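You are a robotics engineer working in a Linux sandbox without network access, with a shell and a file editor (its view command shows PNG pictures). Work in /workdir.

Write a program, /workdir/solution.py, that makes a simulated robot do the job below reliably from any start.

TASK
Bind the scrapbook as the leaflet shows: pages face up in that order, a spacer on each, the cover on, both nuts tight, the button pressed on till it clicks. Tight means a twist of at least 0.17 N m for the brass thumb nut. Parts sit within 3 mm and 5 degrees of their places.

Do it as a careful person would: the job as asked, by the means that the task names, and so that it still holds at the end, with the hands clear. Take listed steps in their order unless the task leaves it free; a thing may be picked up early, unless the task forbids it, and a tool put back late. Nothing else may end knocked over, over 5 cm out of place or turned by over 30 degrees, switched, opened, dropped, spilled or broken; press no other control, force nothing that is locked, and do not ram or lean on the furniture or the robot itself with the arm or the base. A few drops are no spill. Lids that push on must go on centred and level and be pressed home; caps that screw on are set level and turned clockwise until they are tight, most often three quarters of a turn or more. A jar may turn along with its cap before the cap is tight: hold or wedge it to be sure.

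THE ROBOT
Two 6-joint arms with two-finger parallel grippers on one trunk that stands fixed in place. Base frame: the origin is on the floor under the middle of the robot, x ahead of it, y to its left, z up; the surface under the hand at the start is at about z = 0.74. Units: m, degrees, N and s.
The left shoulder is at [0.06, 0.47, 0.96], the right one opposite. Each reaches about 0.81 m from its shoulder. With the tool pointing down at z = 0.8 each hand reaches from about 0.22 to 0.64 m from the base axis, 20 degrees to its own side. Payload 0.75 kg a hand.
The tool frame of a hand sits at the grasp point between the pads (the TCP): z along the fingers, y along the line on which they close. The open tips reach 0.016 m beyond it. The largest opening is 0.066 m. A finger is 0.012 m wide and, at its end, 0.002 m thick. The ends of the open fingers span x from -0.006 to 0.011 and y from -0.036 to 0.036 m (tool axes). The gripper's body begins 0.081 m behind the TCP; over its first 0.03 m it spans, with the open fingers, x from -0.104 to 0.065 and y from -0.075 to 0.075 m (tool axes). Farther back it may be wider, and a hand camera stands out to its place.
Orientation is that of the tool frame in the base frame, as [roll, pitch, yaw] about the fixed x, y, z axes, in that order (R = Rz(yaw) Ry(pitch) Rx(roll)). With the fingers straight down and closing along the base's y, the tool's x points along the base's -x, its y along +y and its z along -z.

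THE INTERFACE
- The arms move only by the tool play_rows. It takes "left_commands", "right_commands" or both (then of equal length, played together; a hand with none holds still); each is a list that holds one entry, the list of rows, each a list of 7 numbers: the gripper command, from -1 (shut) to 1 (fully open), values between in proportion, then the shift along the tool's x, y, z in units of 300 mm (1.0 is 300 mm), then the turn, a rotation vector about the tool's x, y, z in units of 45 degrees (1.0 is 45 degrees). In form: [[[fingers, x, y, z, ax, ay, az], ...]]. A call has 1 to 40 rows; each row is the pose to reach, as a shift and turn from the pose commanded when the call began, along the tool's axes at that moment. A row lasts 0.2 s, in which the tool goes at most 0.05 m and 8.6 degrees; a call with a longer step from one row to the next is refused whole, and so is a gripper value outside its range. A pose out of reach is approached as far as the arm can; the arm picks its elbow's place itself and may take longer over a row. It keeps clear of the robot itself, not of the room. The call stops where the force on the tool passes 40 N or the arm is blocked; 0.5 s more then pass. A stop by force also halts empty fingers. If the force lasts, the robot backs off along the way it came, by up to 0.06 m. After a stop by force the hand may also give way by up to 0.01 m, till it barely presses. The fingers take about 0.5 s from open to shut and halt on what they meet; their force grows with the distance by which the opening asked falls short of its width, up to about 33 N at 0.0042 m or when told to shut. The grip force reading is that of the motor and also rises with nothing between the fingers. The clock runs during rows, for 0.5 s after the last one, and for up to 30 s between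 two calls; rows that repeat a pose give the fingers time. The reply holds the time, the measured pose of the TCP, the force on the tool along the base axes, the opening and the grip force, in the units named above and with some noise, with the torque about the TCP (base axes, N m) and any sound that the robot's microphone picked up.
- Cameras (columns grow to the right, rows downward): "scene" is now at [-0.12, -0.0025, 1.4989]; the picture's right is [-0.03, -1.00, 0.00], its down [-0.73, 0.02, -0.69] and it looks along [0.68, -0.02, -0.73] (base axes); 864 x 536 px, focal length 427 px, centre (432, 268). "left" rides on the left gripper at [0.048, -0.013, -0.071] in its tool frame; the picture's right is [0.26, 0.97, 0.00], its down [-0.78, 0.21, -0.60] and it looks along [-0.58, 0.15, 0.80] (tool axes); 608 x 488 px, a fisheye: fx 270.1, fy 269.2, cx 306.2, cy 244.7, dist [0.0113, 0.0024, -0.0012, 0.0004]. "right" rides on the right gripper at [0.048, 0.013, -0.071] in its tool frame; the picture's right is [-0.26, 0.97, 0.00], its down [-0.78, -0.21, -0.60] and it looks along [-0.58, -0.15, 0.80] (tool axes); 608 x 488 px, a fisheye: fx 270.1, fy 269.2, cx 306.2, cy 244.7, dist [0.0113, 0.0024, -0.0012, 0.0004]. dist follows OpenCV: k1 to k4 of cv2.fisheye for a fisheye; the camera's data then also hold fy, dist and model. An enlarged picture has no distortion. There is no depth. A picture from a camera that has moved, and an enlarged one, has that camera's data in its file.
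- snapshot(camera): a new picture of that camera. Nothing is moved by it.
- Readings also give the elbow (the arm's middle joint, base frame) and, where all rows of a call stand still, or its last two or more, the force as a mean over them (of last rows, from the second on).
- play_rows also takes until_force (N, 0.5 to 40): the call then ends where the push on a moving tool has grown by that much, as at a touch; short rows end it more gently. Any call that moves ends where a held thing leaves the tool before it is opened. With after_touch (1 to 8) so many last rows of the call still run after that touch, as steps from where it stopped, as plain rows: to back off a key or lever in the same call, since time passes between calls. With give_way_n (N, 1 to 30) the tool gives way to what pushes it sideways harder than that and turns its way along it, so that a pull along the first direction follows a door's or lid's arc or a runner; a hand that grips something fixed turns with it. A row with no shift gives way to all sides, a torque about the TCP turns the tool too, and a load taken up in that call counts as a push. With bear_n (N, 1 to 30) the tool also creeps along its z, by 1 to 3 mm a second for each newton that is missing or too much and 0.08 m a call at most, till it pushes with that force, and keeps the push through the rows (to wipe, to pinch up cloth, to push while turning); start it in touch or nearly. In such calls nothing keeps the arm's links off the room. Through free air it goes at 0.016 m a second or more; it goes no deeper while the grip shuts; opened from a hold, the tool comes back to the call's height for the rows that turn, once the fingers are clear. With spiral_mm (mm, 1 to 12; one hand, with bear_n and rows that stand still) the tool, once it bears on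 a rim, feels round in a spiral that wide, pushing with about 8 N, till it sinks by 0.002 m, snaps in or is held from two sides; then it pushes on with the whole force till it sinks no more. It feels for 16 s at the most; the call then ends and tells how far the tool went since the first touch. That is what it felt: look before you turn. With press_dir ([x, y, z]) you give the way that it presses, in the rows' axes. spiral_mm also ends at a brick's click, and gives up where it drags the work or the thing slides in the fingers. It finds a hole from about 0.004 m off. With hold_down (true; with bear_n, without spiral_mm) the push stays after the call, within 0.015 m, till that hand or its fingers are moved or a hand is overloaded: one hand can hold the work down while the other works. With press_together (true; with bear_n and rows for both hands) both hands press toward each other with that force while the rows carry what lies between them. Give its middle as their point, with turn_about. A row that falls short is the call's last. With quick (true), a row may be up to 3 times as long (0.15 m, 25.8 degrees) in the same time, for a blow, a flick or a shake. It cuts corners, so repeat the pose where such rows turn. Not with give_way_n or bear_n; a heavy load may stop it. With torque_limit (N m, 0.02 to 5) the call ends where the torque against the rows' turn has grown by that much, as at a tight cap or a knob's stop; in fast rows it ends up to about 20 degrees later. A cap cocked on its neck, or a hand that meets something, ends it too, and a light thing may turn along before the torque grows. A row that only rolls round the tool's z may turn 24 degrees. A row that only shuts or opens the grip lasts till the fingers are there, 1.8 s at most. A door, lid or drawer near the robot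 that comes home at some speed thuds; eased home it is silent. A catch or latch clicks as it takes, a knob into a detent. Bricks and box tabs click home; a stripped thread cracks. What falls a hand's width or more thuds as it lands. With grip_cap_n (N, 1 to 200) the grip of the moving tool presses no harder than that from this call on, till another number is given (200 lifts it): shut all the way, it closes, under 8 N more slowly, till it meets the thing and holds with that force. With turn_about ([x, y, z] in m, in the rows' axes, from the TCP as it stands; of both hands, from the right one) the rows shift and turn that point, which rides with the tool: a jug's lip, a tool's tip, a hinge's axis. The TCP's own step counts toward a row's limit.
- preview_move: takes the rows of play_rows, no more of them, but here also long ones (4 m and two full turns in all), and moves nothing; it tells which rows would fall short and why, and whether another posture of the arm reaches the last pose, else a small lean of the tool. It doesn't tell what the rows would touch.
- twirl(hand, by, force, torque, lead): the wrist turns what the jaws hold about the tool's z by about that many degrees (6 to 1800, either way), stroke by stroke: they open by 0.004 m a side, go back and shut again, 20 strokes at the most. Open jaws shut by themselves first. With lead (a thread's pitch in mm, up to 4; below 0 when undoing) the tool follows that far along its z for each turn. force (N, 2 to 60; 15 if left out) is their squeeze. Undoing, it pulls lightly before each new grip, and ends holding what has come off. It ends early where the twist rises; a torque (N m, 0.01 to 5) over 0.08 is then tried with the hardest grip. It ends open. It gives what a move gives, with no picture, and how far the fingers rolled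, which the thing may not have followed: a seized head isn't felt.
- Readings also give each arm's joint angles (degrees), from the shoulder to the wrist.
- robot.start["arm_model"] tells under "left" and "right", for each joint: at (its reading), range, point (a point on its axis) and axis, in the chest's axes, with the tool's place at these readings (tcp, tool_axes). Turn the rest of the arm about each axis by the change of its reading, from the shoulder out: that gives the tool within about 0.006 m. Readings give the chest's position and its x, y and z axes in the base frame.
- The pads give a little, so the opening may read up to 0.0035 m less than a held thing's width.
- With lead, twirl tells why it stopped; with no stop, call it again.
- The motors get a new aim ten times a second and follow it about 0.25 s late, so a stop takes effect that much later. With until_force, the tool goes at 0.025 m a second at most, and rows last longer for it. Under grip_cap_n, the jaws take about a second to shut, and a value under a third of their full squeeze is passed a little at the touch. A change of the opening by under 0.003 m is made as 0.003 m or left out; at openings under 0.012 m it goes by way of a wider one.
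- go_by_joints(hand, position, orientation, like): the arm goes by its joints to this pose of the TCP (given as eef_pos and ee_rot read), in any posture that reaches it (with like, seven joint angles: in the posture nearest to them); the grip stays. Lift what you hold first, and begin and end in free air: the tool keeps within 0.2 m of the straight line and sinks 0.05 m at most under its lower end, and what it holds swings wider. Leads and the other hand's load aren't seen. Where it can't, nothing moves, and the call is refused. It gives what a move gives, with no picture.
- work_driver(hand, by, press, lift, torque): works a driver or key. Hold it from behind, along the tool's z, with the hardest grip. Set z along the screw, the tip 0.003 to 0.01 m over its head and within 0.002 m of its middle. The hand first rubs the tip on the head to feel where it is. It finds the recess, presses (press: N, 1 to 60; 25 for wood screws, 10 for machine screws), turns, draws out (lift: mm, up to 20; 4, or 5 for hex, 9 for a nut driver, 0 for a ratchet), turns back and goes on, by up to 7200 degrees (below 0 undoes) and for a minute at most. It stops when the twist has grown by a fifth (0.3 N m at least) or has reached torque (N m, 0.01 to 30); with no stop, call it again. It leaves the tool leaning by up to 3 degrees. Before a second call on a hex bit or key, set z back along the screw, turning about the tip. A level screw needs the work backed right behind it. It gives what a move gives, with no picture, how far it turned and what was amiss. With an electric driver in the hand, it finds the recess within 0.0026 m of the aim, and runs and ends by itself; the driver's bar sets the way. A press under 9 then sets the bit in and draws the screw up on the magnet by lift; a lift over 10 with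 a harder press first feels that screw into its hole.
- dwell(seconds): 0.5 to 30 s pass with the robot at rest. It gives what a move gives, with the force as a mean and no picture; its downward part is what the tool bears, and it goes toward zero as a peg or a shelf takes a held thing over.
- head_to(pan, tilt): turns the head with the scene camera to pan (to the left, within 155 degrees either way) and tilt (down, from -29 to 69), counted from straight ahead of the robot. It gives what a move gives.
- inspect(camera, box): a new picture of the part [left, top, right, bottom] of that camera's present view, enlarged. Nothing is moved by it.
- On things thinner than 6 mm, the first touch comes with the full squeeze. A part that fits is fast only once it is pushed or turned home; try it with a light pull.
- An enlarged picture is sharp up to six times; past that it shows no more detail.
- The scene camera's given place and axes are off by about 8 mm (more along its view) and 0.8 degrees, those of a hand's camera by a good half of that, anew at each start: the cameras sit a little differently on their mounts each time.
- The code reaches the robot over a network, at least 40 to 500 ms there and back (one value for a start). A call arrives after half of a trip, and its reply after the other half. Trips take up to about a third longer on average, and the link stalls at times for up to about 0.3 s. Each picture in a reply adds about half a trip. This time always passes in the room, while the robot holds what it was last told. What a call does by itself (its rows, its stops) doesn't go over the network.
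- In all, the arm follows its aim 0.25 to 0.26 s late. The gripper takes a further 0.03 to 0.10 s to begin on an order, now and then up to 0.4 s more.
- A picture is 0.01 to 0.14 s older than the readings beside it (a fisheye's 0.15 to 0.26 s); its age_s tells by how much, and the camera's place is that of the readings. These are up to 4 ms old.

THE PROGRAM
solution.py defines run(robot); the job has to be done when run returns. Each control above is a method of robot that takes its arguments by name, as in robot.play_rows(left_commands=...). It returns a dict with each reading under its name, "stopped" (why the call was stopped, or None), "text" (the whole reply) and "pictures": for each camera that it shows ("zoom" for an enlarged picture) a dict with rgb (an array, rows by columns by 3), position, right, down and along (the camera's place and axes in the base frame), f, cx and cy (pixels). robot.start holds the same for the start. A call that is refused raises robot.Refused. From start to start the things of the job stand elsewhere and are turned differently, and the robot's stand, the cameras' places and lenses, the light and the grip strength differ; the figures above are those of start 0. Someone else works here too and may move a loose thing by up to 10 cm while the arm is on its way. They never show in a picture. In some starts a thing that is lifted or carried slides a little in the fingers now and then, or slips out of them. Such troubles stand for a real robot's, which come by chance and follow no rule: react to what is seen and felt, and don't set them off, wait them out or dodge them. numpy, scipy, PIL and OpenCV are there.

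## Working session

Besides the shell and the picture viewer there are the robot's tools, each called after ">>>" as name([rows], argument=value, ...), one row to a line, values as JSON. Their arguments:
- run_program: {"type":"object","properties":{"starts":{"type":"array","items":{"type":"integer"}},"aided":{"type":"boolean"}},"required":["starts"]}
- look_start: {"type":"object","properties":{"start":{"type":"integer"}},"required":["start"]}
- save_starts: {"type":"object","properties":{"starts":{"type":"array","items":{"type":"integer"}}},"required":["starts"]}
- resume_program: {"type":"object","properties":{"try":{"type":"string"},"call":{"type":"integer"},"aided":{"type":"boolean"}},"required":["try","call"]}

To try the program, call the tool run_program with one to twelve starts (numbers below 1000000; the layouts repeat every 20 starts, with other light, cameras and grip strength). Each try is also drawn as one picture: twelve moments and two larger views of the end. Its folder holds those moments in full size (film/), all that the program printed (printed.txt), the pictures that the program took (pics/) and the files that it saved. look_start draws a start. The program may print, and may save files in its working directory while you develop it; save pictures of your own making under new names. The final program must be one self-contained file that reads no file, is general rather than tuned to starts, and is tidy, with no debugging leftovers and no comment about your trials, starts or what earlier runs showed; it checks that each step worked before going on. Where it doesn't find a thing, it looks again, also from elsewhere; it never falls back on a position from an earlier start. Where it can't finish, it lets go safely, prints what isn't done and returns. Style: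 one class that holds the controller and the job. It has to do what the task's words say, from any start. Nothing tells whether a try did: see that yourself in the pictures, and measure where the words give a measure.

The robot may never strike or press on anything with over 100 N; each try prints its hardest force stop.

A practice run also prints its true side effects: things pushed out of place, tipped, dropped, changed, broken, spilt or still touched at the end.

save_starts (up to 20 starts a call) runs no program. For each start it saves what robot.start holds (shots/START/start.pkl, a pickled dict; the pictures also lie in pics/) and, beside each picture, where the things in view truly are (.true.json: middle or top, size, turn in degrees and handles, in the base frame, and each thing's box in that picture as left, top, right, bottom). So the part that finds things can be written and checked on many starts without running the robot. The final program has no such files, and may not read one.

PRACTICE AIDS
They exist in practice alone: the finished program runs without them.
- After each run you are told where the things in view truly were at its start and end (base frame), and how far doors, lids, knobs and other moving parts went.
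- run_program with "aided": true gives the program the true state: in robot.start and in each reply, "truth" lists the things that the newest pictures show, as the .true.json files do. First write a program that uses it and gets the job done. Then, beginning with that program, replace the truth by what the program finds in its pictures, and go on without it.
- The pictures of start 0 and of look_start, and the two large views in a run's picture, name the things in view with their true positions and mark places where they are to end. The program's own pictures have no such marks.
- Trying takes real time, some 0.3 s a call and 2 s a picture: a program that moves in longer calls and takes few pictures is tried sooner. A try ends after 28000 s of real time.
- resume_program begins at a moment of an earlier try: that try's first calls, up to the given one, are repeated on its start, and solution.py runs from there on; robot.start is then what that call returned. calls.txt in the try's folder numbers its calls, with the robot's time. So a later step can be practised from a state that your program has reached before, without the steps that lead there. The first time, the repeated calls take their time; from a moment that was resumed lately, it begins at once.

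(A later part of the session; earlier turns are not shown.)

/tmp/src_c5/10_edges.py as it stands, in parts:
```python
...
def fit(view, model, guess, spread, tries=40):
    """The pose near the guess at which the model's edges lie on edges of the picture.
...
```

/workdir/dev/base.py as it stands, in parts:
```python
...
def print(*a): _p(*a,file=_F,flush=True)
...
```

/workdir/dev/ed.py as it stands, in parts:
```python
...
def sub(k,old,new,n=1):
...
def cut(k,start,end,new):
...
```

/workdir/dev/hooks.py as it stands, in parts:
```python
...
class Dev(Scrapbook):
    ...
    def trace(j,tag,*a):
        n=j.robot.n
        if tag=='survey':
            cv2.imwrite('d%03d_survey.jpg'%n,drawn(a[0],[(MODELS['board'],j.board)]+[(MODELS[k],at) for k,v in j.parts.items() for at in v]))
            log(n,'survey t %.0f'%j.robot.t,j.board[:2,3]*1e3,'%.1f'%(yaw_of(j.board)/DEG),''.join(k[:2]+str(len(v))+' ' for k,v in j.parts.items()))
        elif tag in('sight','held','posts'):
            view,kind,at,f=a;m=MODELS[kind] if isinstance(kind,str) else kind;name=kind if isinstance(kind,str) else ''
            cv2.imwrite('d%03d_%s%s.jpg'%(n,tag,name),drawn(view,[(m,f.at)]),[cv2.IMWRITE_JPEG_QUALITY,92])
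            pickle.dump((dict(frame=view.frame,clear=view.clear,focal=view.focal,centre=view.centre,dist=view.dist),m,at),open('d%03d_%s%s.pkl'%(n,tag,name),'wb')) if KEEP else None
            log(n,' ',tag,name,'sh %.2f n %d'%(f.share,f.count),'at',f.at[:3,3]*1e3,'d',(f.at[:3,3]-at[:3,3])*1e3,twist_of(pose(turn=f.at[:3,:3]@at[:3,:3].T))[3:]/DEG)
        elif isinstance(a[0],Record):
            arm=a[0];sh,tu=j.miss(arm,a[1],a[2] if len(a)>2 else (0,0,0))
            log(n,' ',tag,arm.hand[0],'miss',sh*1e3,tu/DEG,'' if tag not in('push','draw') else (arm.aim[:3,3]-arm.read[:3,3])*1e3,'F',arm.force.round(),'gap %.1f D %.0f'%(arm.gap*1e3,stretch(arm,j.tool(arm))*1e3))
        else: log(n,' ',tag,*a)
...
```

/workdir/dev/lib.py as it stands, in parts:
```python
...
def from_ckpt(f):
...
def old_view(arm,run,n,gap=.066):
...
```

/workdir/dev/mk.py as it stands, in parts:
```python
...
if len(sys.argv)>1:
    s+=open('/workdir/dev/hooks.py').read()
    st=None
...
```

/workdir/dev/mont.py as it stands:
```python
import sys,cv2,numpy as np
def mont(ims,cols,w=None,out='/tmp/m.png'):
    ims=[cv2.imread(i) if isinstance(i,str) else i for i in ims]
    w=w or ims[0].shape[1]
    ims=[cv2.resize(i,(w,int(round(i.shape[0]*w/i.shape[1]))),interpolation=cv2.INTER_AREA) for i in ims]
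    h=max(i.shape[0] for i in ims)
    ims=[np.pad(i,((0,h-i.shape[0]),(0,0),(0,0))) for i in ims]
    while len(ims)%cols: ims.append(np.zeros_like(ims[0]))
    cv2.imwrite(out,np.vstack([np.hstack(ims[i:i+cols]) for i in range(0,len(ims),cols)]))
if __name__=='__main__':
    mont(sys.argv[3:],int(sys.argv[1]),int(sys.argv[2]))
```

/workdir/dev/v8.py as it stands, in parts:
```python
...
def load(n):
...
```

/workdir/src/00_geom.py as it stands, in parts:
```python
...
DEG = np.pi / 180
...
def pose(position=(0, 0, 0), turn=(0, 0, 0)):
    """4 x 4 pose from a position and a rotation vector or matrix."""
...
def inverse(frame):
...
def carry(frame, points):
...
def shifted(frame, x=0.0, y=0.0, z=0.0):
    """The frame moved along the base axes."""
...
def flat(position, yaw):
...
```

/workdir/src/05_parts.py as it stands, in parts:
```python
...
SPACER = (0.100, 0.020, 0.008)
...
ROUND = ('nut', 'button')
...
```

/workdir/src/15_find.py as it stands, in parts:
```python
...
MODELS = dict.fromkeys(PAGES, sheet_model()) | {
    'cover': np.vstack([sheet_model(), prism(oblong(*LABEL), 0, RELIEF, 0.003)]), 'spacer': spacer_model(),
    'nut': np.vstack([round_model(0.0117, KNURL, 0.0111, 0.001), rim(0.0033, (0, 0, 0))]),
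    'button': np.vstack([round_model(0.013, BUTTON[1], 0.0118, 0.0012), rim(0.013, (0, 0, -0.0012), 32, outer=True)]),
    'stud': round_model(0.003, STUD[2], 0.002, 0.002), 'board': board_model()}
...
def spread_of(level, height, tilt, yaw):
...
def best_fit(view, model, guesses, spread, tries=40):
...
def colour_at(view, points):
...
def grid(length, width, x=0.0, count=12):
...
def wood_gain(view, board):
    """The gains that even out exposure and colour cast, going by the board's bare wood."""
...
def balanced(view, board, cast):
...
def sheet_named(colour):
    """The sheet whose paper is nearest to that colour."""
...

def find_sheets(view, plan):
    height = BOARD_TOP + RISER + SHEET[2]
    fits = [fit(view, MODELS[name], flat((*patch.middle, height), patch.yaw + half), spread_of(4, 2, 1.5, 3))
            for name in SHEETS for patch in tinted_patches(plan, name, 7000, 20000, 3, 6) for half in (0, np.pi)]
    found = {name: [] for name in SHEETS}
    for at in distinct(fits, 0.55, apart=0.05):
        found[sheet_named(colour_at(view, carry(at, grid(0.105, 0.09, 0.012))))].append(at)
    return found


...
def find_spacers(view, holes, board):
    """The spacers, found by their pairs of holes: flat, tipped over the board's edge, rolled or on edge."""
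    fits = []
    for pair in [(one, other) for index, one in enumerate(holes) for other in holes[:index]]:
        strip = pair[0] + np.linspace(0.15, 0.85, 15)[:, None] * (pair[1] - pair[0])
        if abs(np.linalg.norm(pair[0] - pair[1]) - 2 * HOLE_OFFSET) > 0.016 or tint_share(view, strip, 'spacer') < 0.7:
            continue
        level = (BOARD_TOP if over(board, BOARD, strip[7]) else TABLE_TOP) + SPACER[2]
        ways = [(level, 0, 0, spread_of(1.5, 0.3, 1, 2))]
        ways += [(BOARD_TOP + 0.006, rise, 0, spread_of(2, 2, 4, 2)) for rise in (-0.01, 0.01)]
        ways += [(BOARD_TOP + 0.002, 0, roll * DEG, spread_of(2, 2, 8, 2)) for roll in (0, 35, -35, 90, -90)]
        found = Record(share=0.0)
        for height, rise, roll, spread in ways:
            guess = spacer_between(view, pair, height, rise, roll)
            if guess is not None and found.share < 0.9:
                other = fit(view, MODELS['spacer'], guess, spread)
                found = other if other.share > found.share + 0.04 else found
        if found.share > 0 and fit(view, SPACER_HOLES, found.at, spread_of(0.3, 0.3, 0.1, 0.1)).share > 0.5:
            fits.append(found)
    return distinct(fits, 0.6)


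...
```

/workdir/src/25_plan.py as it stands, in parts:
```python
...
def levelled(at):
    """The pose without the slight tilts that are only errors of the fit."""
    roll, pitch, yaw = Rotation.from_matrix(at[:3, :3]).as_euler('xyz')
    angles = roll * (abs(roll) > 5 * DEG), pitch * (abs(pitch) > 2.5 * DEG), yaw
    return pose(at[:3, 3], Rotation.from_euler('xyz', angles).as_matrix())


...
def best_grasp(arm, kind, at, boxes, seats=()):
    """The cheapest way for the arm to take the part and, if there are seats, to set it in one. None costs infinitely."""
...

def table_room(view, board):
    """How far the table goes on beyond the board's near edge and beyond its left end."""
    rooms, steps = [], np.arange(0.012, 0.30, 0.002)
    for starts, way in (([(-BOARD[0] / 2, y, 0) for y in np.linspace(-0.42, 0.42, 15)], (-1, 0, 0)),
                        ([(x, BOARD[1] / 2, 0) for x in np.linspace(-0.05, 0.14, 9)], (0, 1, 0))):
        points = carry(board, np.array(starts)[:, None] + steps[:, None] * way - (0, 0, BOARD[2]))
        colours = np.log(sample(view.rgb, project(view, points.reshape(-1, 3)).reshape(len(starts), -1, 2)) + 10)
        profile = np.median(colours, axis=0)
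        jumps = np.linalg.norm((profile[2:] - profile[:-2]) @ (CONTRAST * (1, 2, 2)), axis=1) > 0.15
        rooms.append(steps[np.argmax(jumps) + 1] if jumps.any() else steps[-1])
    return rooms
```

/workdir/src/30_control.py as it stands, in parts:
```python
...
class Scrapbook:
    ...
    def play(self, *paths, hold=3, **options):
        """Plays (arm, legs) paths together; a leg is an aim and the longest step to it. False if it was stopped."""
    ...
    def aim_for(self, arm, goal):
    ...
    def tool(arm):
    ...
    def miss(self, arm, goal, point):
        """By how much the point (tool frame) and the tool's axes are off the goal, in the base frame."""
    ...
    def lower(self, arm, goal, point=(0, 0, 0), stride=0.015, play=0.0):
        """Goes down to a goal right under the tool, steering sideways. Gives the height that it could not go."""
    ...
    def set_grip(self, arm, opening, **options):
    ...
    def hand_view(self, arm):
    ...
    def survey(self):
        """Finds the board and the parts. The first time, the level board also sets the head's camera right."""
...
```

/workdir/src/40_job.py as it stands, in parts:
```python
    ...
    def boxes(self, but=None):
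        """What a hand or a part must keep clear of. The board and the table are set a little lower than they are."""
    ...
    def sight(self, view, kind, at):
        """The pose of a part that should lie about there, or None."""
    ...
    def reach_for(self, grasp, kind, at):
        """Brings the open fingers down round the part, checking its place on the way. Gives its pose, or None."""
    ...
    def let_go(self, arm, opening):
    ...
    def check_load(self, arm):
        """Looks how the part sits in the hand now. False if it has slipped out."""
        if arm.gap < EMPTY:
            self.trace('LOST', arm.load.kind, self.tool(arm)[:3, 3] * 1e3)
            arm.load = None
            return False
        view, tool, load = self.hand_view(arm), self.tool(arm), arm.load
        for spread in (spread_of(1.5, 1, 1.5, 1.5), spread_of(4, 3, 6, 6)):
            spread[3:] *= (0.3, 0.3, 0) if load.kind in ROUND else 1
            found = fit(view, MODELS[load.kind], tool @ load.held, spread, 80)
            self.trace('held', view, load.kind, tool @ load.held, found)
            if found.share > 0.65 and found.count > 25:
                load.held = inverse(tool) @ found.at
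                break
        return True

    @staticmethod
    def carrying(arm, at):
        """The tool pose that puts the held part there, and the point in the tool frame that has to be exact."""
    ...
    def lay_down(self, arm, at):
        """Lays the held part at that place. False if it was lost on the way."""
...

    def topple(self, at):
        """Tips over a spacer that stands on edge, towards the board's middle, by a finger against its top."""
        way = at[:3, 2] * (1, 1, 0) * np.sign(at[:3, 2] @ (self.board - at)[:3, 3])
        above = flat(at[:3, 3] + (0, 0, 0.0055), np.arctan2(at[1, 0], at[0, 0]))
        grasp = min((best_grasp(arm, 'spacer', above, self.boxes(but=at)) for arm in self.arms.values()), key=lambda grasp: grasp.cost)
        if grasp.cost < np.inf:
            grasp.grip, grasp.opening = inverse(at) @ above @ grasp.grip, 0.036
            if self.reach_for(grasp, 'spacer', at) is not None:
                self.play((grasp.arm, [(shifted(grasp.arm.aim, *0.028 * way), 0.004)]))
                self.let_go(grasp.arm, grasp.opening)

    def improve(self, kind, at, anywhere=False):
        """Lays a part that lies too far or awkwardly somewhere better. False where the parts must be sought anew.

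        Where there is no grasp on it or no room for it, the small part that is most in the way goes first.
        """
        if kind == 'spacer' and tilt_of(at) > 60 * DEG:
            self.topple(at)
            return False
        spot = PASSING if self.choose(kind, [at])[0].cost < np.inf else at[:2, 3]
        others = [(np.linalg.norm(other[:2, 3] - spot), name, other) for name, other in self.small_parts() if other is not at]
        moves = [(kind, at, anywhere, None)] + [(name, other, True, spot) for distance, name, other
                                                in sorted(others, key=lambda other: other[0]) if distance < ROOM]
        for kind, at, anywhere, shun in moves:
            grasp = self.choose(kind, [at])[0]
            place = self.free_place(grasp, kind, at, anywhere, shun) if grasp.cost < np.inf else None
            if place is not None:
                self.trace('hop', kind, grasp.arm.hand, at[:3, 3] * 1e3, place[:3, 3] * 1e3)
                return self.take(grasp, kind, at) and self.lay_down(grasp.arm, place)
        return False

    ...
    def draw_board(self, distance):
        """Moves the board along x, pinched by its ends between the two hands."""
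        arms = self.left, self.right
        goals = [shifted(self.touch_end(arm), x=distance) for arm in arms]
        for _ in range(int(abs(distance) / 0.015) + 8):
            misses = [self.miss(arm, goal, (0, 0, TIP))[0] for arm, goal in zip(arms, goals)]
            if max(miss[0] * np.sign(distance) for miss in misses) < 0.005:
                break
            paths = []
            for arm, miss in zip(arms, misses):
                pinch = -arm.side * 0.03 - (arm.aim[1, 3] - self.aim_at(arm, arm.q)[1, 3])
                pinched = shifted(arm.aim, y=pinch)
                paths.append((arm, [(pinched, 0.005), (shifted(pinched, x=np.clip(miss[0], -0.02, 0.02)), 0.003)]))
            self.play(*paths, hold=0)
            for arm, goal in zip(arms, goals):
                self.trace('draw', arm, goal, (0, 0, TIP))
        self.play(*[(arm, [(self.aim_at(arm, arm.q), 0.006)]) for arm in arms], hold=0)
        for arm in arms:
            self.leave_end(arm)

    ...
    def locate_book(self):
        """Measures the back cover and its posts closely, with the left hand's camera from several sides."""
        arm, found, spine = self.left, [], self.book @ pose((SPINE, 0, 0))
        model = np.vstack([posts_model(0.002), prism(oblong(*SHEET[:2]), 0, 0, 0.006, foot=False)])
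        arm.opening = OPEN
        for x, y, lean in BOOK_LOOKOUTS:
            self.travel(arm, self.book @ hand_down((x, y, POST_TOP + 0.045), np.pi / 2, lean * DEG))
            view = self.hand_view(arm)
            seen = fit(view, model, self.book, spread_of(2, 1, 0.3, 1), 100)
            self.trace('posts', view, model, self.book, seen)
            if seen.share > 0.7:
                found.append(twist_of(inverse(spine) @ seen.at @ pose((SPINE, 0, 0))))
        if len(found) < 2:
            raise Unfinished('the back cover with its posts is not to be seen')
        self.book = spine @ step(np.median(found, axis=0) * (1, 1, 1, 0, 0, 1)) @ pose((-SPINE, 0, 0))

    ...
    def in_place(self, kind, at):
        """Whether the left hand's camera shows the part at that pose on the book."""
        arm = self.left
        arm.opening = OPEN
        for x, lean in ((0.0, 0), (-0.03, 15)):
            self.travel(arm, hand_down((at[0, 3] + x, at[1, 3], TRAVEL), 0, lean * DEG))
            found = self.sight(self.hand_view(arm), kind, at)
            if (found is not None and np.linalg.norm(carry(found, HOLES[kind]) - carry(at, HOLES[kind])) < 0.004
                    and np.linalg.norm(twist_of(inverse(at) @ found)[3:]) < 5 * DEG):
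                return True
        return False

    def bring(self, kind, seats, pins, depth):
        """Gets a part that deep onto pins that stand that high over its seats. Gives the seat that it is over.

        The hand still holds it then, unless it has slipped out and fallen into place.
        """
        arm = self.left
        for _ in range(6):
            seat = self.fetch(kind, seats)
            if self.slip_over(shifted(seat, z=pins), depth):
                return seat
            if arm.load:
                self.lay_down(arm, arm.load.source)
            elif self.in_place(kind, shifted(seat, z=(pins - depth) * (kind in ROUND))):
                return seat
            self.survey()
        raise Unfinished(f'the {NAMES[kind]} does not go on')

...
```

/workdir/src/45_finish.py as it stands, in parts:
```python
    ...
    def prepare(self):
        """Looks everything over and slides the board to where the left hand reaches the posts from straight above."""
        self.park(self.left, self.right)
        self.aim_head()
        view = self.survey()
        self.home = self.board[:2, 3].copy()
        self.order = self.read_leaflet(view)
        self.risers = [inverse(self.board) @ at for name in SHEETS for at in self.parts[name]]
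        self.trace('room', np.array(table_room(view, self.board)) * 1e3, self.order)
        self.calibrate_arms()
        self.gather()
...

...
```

```bash
cd /workdir; for s in 60 77 69 75 65; do echo == $s; awk '/checkpoint book/{p=1} /checkpoint s012/{p=0} p' runs/034_start$s/out.txt | grep -E "sight|held|settled|threaded|seated" | cut -c1-118 | sed 's/  */ /g' ; done | head -90
```

```text
== 60
353 sight green sh 0.99 n 131 at [516.6 491.6 761.4] d [-0.3 -0.1 0. ] [-0.1 0. 0.1]
361 held green sh 0.93 n 112 at [499.4 152.2 867.6] d [-0.2 0.2 0. ] [ 0.2 -0.8 -0. ]
367 settled l miss [-0.1 -0. 0.1] [ 0. -0.1 -0.1] F [ 1. -1. 2.] gap 53.2 D 530
369 held green sh 0.93 n 113 at [505. 150. 837.6] d [ 0.1 -0.1 0. ] [0. 0.1 0. ]
375 threaded l miss [-0.6 0.9 0.2] [ 0.1 -0.1 -0. ] F [ 1. -0. 3.] gap 53.2 D 527
376 held green sh 0.88 n 107 at [505.5 149.1 818.9] d [ 0.1 0.1 -0. ] [-0. -0. -0.]
381 seated l miss [-0.6 0.8 0.2] [ 0.3 -0.3 0.2] F [ 1. -1. 3.] gap 53.2 D 521
385 sight green sh 0.91 n 134 at [505. 149.5 758.6] d [ 0.2 -0.4 0.6] [-0.1 0.3 -0.4]
389 sight spacer sh 0.99 n 143 at [325.7 33.1 754.5] d [ 0.1 -0.1 -0.6] [-0.8 -2.4 -0.1]
397 held spacer sh 0.83 n 59 at [503.1 207.7 880.2] d [-0.8 0.3 1.4] [0.8 0.3 0.2]
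401 settled l miss [-0. -0.6 0. ] [ 0. -0.2 -0.1] F [ 2. -1. 2.] gap 18.9 D 525
403 held spacer sh 0.84 n 59 at [504.6 210.4 839.5] d [ 0. -0.2 0.7] [ 1.4 -0.8 -0.3]
407 threaded l miss [-0. 0.5 -0.4] [-1.3 0.8 0.4] F [ 2. -0. 2.] gap 18.9 D 521
408 held spacer sh 0.93 n 66 at [504.7 209.2 820.8] d [ 0.1 -0.2 0.5] [ 0.6 -1.3 -0.4]
419 seated l miss [-1.3 0.6 -0.4] [-1.8 2.1 1. ] F [-4. 3. 12.] gap 18.9 D 517
423 sight spacer sh 0.90 n 131 at [504.1 211.9 762.4] d [-0.5 2. 0.4] [ 1.8 -0.2 -0.2]
== 77
127 sight green sh 1.00 n 133 at [522.9 502. 761.3] d [-0.5 0.1 -0.3] [ 0. 0. -0.]
135 held green sh 0.99 n 120 at [511. 160.8 870.1] d [0.1 0. 0.3] [ 0.3 -0.6 -0.1]
137 settled l miss [-0.1 0.1 -1.2] [0.1 0.1 0.1] F [ 2. -1. 2.] gap 53.2 D 540
139 held green sh 0.98 n 119 at [512.7 157.6 838.8] d [ 0. -0. -0.] [-0. -0. -0.]
144 threaded l miss [-0.2 0.6 0.2] [ 0.1 0.2 -0.1] F [2. 0. 3.] gap 53.2 D 538
145 held green sh 0.95 n 115 at [513. 157.1 818.8] d [0. 0.1 0. ] [-0. 0. 0.]
150 seated l miss [ 0.7 0.1 -0.1] [-0.2 -0.2 -0.3] F [-1. 2. 2.] gap 53.2 D 534
154 sight green sh 0.95 n 140 at [512.7 157.8 758. ] d [-0.1 0.2 0.1] [-0.3 -0.2 0.1]
158 sight spacer sh 0.98 n 142 at [336.1 149.5 755. ] d [ 0.4 -0.1 -0. ] [ 0.8 -1.7 -0. ]
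166 held spacer sh 0.92 n 70 at [509.9 217.6 872.6] d [0.5 0.1 1.8] [ 1.9 -0.1 0.1]
167 settled l miss [-0.1 0.1 1.4] [-0.1 -0.2 0.1] F [ 1. -0. 3.] gap 18.8 D 533
169 held spacer sh 0.92 n 72 at [511.5 217.5 837.2] d [ 0.1 -0. 0.1] [0.7 0.2 0.1]
174 threaded l miss [ 0.7 0.3 -0.3] [-0.8 -0.5 -0. ] F [ 1. -1. 3.] gap 18.8 D 530
175 held spacer sh 0.90 n 62 at [510.9 217.3 820.1] d [0. 0. 0.] [-0.2 0.3 0.1]
181 seated l miss [0.5 0.2 0.2] [-0.7 -0.9 -0.3] F [-1. 1. 4.] gap 18.8 D 526
185 sight spacer sh 0.87 n 97 at [510.9 217.4 762.2] d [-0.7 -0.2 0.4] [-0.1 0.5 0.1]
== 69
103 sight green sh 0.98 n 129 at [537.3 483.1 761.2] d [-0.9 -0.1 -0.7] [0.1 0. 0. ]
111 held green sh 0.99 n 118 at [512.2 156.5 872.9] d [0.1 0.3 0.3] [ 0.1 -0.6 -0.2]
114 settled l miss [ 0.3 -0.2 2.2] [ 0.2 0.1 -0.1] F [ 3. -2. 2.] gap 53.2 D 539
116 held green sh 0.99 n 118 at [512.4 155. 835.6] d [-0. 0. -0.] [-0. -0. -0.]
121 threaded l miss [-0.1 0.7 0.8] [ 0.3 0.3 -0.1] F [ 1. -1. 3.] gap 53.2 D 537
122 held green sh 0.96 n 116 at [512.9 153.9 818.5] d [0. 0.1 0. ] [-0.1 0. 0. ]
127 seated l miss [-0. 0.6 0.9] [ 0.2 0.1 -0.1] F [-1. 2. 3.] gap 53.2 D 533
131 sight green sh 0.94 n 138 at [513.5 153.7 758.5] d [ 0.8 -0.9 0.5] [-0.2 0.6 0.1]
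137 sight spacer sh 0.95 n 145 at [333.1 -11.6 754.9] d [-0.5 0.7 -0.1] [ 3. -0.2 -0. ]
145 held spacer sh 0.94 n 76 at [513.6 212.4 871.8] d [-0.5 0.5 0.5] [ 0.2 0.4 -0. ]
152 settled l miss [ 0.7 -0.1 0.2] [-0.1 -0.1 0.1] F [ 1. -1. 3.] gap 18.9 D 497
154 held spacer sh 0.90 n 73 at [513.1 214.7 838.5] d [-0. 0. -0.] [-0.1 -0.1 0. ]
159 threaded l miss [-0.1 0.5 -0.3] [-0.1 0.1 0.1] F [ 0. -1. 2.] gap 18.9 D 495
160 held spacer sh 0.89 n 72 at [514.2 214.1 820.1] d [ 0. 0. -0.1] [-0.2 -0.1 -0. ]
165 seated l miss [0.9 0.1 0.9] [ 0.2 -0.1 0.1] F [-2. 1. 3.] gap 18.9 D 490
169 sight spacer sh 0.90 n 131 at [513.9 214.3 761.7] d [-0.1 -0.3 -0.2] [0.9 0.3 0. ]
== 75
120 sight green sh 0.98 n 129 at [525.3 491.9 761.7] d [-0.2 -0.1 -0.2] [ 0.1 0.1 -0.1]
128 held green sh 0.93 n 112 at [512.8 156.9 873.6] d [0.3 0.5 0.6] [-0. -0.8 -0.1]
131 settled l miss [ 0.3 -0.2 1.9] [-0.1 -0.1 0.1] F [ 3. -2. 1.] gap 53.3 D 533
133 held green sh 0.90 n 108 at [514. 154. 835.9] d [-0. -0.3 -0. ] [0.3 0.1 0.1]
138 threaded l miss [0.3 0.4 0.3] [-0.3 -0.1 0. ] F [1. 0. 3.] gap 53.3 D 530
139 held green sh 0.89 n 107 at [514.4 153.9 818.5] d [ 0.1 0.2 -0.1] [-0. -0.1 -0. ]
144 seated l miss [-0.1 -0.1 0.2] [-0.4 -0.1 0.1] F [-2. 2. 3.] gap 53.3 D 525
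148 sight green sh 0.91 n 136 at [513.4 155.3 758.3] d [-1.2 1.1 0.2] [-0.6 0.1 -0.2]
153 sight spacer sh 0.93 n 104 at [346.6 102.8 755.8] d [-0.4 0.1 0.7] [0.2 0.2 0.1]
160 held spacer sh 0.92 n 65 at [510.9 215.2 870.1] d [-0.2 0.4 0.5] [ 1. 0.1 -0.1]
163 settled l miss [ 0.2 0.2 -0.3] [-0.2 -0.4 -0.1] F [ 4. -2. 1.] gap 19.0 D 528
165 held spacer sh 0.93 n 67 at [514. 214.1 839.4] d [-0. 0. 0.1] [ 0.6 0.2 -0. ]
171 threaded l miss [-0.7 0.5 -0.1] [-0.5 -0.2 -0.1] F [ 1. -0. 2.] gap 19.0 D 524
172 held spacer sh 0.89 n 67 at [515.1 213.7 820.3] d [-0. -0. 0.1] [-0.7 -0.2 0. ]
177 seated l miss [-1.2 0.3 -0.2] [ 0.1 0.1 -0.1] F [ 0. -0. 2.] gap 19.0 D 520
181 sight spacer sh 0.96 n 107 at [515.7 213.8 761.6] d [ 1.4 -0.3 -0.5] [-0.6 0. 0.1]
== 65
186 sight green sh 0.95 n 124 at [510. 495.6 761.2] d [-0.3 0.2 -0.4] [-0.1 0. -0.1]
194 held green sh 0.88 n 107 at [494.3 153.2 864.4] d [0. 0.3 0.3] [ 0. -0.4 0.2]
196 settled l miss [ 0.2 -0.2 1.2] [-0.2 -0.3 0.2] F [ 2. -1. 2.] gap 53.2 D 528
198 held green sh 0.82 n 99 at [497.7 152. 835.8] d [ 0.1 0. -0.1] [ 0. -0. -0.]
202 threaded l miss [ 0.7 0.2 -0. ] [-0.1 -0.3 0.3] F [-1. 1. 3.] gap 53.2 D 525
203 held green sh 0.83 n 100 at [497. 151.5 818.7] d [-0.1 0.1 0.1] [-0.1 0.1 0.1]
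209 seated l miss [ 0.3 0.2 -0.4] [ 0.1 -0.5 0.4] F [0. 1. 3.] gap 53.2 D 521
213 sight green sh 0.95 n 142 at [497.6 151.5 757.9] d [-0.6 -0.1 0.2] [-0.1 0. -0.5]
219 sight spacer sh 0.99 n 111 at [435.4 383.5 755.4] d [-0.2 -0. 0.4] [-0. -0.1 -0.1]
227 held spacer sh 0.97 n 71 at [494.8 210.5 871.2] d [ 0.1 0.2 -0. ] [ 0.3 -0. -0.2]
229 settled l miss [0.2 0.1 0.7] [ 0.2 -0.1 -0.1] F [ 2. -1. 2.] gap 18.7 D 521
231 held spacer sh 0.99 n 74 at [497.4 211.6 837.8] d [ 0. 0. -0.] [ 0.2 0.1 -0. ]
236 threaded l miss [-0.3 0.6 1. ] [ 0.1 -0.1 0. ] F [1. 0. 3.] gap 18.7 D 518
237 held spacer sh 0.95 n 70 at [498. 211. 818.8] d [-0.1 0. 0.2] [-0.1 -0.1 -0. ]
242 seated l miss [0.1 0.1 0.1] [ 0.3 -0.2 0.4] F [0. 0. 3.] gap 18.7 D 513
246 sight spacer sh 0.89 n 100 at [498.5 211.2 762. ] d [ 0.8 -0.4 0.3] [-0.4 -0.9 -0.4]
```

```bash
cd /workdir; PYTHONPATH=dev python3 - <<'E'
from ed import *
cut('40',"    def topple(self","    def improve(",'''    def topple(self, at):
        """Takes a spacer that stands on edge by its top, tilts it towards the board's middle and lets it fall flat."""
        way = at[:3, 2] * (1, 1, 0) * np.sign(at[:3, 2] @ (self.board - at)[:3, 3])
        above = flat(at[:3, 3] + (0, 0, 0.004), np.arctan2(at[1, 0], at[0, 0]))
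        grasp = min((best_grasp(arm, 'spacer', above, self.boxes(but=at)) for arm in self.arms.values()), key=lambda grasp: grasp.cost)
        if grasp.cost == np.inf:
            return
        grasp.grip = inverse(at) @ above @ grasp.grip
        arm, at = grasp.arm, self.reach_for(grasp, 'spacer', at)
        if at is not None:
            self.set_grip(arm, 0)
            foot = at[:3, 3] - (0, 0, SPACER[1] / 2)
            tilted = pose(foot + (0, 0, 0.004), np.cross((0, 0, 1), way) * 35 * DEG) @ pose(-foot) @ self.tool(arm)
            self.play((arm, [(shifted(arm.aim, z=0.025), 0.01), (self.aim_for(arm, shifted(tilted, z=0.025)), 0.01)]))
            self.lower(arm, tilted)
            self.trace('tilted', arm, tilted)
            self.let_go(arm, 0.022)

''')
sub('25',"""    angles = roll * (abs(roll) > 5 * DEG), pitch * (abs(pitch) > 2.5 * DEG), yaw
""","""    roll = np.sign(roll) * np.pi / 2 if abs(roll) > 70 * DEG else roll * (abs(roll) > 5 * DEG)
    angles = roll, pitch * (abs(pitch) > 3 * DEG), yaw
""")
sub('25','"""The pose without the slight tilts that are only errors of the fit."""','"""The pose without the slight tilts, from flat or from on edge, that are only errors of the fit."""')
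cut('25',"\n\ndef table_room",None,"")
sub('45',"        self.trace('room', np.array(table_room(view, self.board)) * 1e3, self.order)\n","")
sub('40',"""        for _ in range(int(abs(distance) / 0.015) + 8):
            misses""","""        for stride in range(int(abs(distance) / 0.015) + 8):
            misses""")
sub('40',"""                pinched = shifted(arm.aim, y=pinch)
                paths.append((arm, [(pinched, 0.005), (shifted(pinched, x=np.clip(miss[0], -0.02, 0.02)), 0.003)]))
""","""                pinched = shifted(arm.aim, y=pinch)
                rise = np.clip(miss[2] - 0.001, -0.003, 0.003) + 0.005 * (stride == 0 and distance > 0)
                paths.append((arm, [(pinched, 0.005), (shifted(pinched, x=np.clip(miss[0], -0.018, 0.018), z=rise), 0.003)]))
""")
sub('40','"""Moves the board along x, pinched by its ends between the two hands."""','"""Moves the board along x, pinched by its ends between the two hands. Pushing forward, they tend to sink."""')
cut('40',"        view, tool, load = self.hand_view(arm), self.tool(arm), arm.load","    @staticmethod\n    def carrying",'''        view, tool, load = self.hand_view(arm), self.tool(arm), arm.load
        free = (1, 1, 1, 0.4, 0.4, 0) if load.kind in ROUND else 1
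        near, far = (fit(view, MODELS[load.kind], tool @ load.held, spread * free, 80)
                     for spread in (spread_of(1.5, 0.8, 0.7, 1.2), spread_of(4, 4, 6, 6)))
        found = far if far.share > near.share + 0.08 else near
        self.trace('held' if found is near else 'SLID', view, load.kind, tool @ load.held, found)
        if found.share > 0.65 and found.count > 25:
            load.held = inverse(tool) @ found.at
        return True

''')
sub('40',"""            found = self.sight(self.hand_view(arm), kind, at)
            if (found is not None and np.linalg""","""            view = self.hand_view(arm)
            found = self.sight(view, kind, at)
            if (found is not None and (kind not in SHEETS or has_colour(balanced(view, self.board, 1), kind, found))
                    and np.linalg""")
sub('40',"""            if arm.load:
                self.lay_down(arm, arm.load.source)
            elif self.in_place(kind, shifted(seat, z=(pins - depth) * (kind in ROUND))):
                return seat
            self.survey()
""","""            if arm.load:
                self.lay_down(arm, arm.load.source)
            self.survey()
            if len(self.parts[kind]) < self.wanted[kind] and self.in_place(kind, shifted(seat, z=(pins - depth) * (kind in ROUND))):
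                return seat
""")
sub('15',"""def find_sheets(view, plan):""",'''def paper_of(view, at):
    return colour_at(view, carry(at, grid(0.105, 0.09, 0.012)))


def has_colour(view, name, at):
    """Whether the sheet that lies there is the one of that name, and not another or the pale back cover."""
    colour = paper_of(view, at)
    return sheet_named(colour) == name and (name == 'cover' or colour.min() < 0.76 * colour.max())


def find_sheets(view, plan):''')
sub('15',"sheet_named(colour_at(view, carry(at, grid(0.105, 0.09, 0.012))))","sheet_named(paper_of(view, at))")
sub('15',"""    fits = [fit(view, MODELS[name], flat((*patch.middle, height), patch.yaw + half), spread_of(4, 2, 1.5, 3))
            for name in SHEETS for patch in tinted_patches(plan, name, 7000, 20000, 3, 6) for half in (0, np.pi)]
""","""    fits = []
    for name, patch in [(name, patch) for name in SHEETS for patch in tinted_patches(plan, name, 7000, 20000, 3, 6)]:
        guesses = [flat((*patch.middle, height), patch.yaw + half) for half in (0, np.pi)]
        fits.append(best_fit(view, MODELS[name], guesses, spread_of(4, 2, 1.5, 3)))
        if fits[-1].share < 0.8:
            askew = best_fit(view, MODELS[name], guesses, spread_of(5, 7, 5, 3), 100)
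            fits += [askew] * bool(askew.share > fits[-1].share + 0.08)
""")
sub('dev/hooks.py',"elif tag in('sight','held','posts'):","elif tag in('sight','held','posts','SLID'):")
E
cat > /tmp/t.py <<'E'
exec(open('dev/lib.py').read())
for R,ns in (('runs/034_start61',[(155,'green')]),('runs/034_start60',[(385,'green')]),('runs/034_start77',[(154,'green')]),('runs/034_start69',[(131,'green')]),('runs/034_start75',[(148,'green')]),('runs/034_start65',[(213,'green')])):
    j=from_ckpt(R+'/book.ckpt')
    for n,k in ns:
        v,t=old_view(j.left,R,n);b=balanced(v,j.board,1);at=j.book@pose((0,0,.004));c=paper_of(b,at);print(R,wood_gain(v,j.board),c,sheet_named(c),has_colour(b,k,at))
    # pages on their risers, from calibration views
    import os
    for n in range(8,26):
        if os.path.exists(f'{R}/pics/{n:03d}_left.png') and n in (10,11):
            j=from_ckpt(R+'/cal.ckpt');v,t=old_view(j.left,R,n);b=balanced(v,j.board,1)
            print('   ',n,[(k,paper_of(b,j.parts[k][0]).round(),has_colour(b,k,j.parts[k][0])) for k in ('green','red','blue','pink')])
E
ls runs/034_start61/pics | head -20 | tr '\n' ' '; python3 /tmp/t.py
```

```text
000_left.json 000_left.png 000_right.json 000_right.png 000_scene.json 000_scene.png 003_scene.json 003_scene.png 004_zoom.json 004_zoom.png 005_zoom.json 005_zoom.png 006_zoom.json 006_zoom.png 007_zoom.json 007_zoom.png 010_left.json 010_left.png 012_left.json 012_left.png Traceback (most recent call last):
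  File "/tmp/t.py", line 5, in <module>
    v,t=old_view(j.left,R,n);b=balanced(v,j.board,1);at=j.book@pose((0,0,.004));c=paper_of(b,at);print(R,wood_gain(v,j.board),c,sheet_named(c),has_colour(b,k,at))
        ~~~~~~~~^^^^^^^^^^^^
  File "<string>", line 31, in old_view
  File "<string>", line 27, in pic
FileNotFoundError: [Errno 2] No such file or directory: 'runs/034_start61/pics/155_left.json'
```

```bash
cd /workdir; ls src dev runs | head -150; wc -l src/*.py; cat /tmp/t.py
```

```text
dev:
a1.py
a2.py
a3.py
a4.py
a5.py
a6.py
a7.py
b1.py
b2.py
base.py
e1.py
e10.py
e11.py
e12.py
e13.py
e14.py
e15.py
e16.py
e17.py
e2.py
e3.py
e4.py
e5.py
e6.py
e7.py
e8.py
e9.py
ed.py
f1.py
f2.py
hooks.py
kin.py
lib.py
mk.py
mont.py
src_c5
tru.py
v0.py
v1.py
v10.py
v11.py
v12.py
v2.py
v3.py
v4.py
v5.py
v8.py
v9.py
vis.py

runs:
002_start1
003_start0
004_start0
005_start0
005_start20
006_start0
006_start20
007_start21
008_start21
009_start21
010_start21
011_start21
012_start21
013_start22
014_start40
014_start43
014_start44
014_start45
014_start47
014_start49
014_start52
014_start55
014_start57
014_start58
015_start43
016_start43
017_start43
018_start43
019_start43
020_start43
021_start43
022_start43
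023_start43
024_start43
025_start43
026_start43
027_start43
028_start43
029_start43
030_start43
031_start43
032_start43
033_start43
034_start60
034_start61
034_start65
034_start69
034_start75
034_start77

src:
00_geom.py
05_parts.py
10_edges.py
15_find.py
17_leaflet.py
20_calib.py
25_plan.py
30_control.py
40_job.py
45_finish.py
50_run.py
  158 src/00_geom.py
   50 src/05_parts.py
  189 src/10_edges.py
  255 src/15_find.py
   18 src/17_leaflet.py
   63 src/20_calib.py
  128 src/25_plan.py
  246 src/30_control.py
  387 src/40_job.py
  165 src/45_finish.py
    4 src/50_run.py
 1663 total
exec(open('dev/lib.py').read())
for R,ns in (('runs/034_start61',[(155,'green')]),('runs/034_start60',[(385,'green')]),('runs/034_start77',[(154,'green')]),('runs/034_start69',[(131,'green')]),('runs/034_start75',[(148,'green')]),('runs/034_start65',[(213,'green')])):
    j=from_ckpt(R+'/book.ckpt')
    for n,k in ns:
        v,t=old_view(j.left,R,n);b=balanced(v,j.board,1);at=j.book@pose((0,0,.004));c=paper_of(b,at);print(R,wood_gain(v,j.board),c,sheet_named(c),has_colour(b,k,at))
    # pages on their risers, from calibration views
    import os
    for n in range(8,26):
        if os.path.exists(f'{R}/pics/{n:03d}_left.png') and n in (10,11):
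            j=from_ckpt(R+'/cal.ckpt');v,t=old_view(j.left,R,n);b=balanced(v,j.board,1)
            print('   ',n,[(k,paper_of(b,j.parts[k][0]).round(),has_colour(b,k,j.parts[k][0])) for k in ('green','red','blue','pink')])
```

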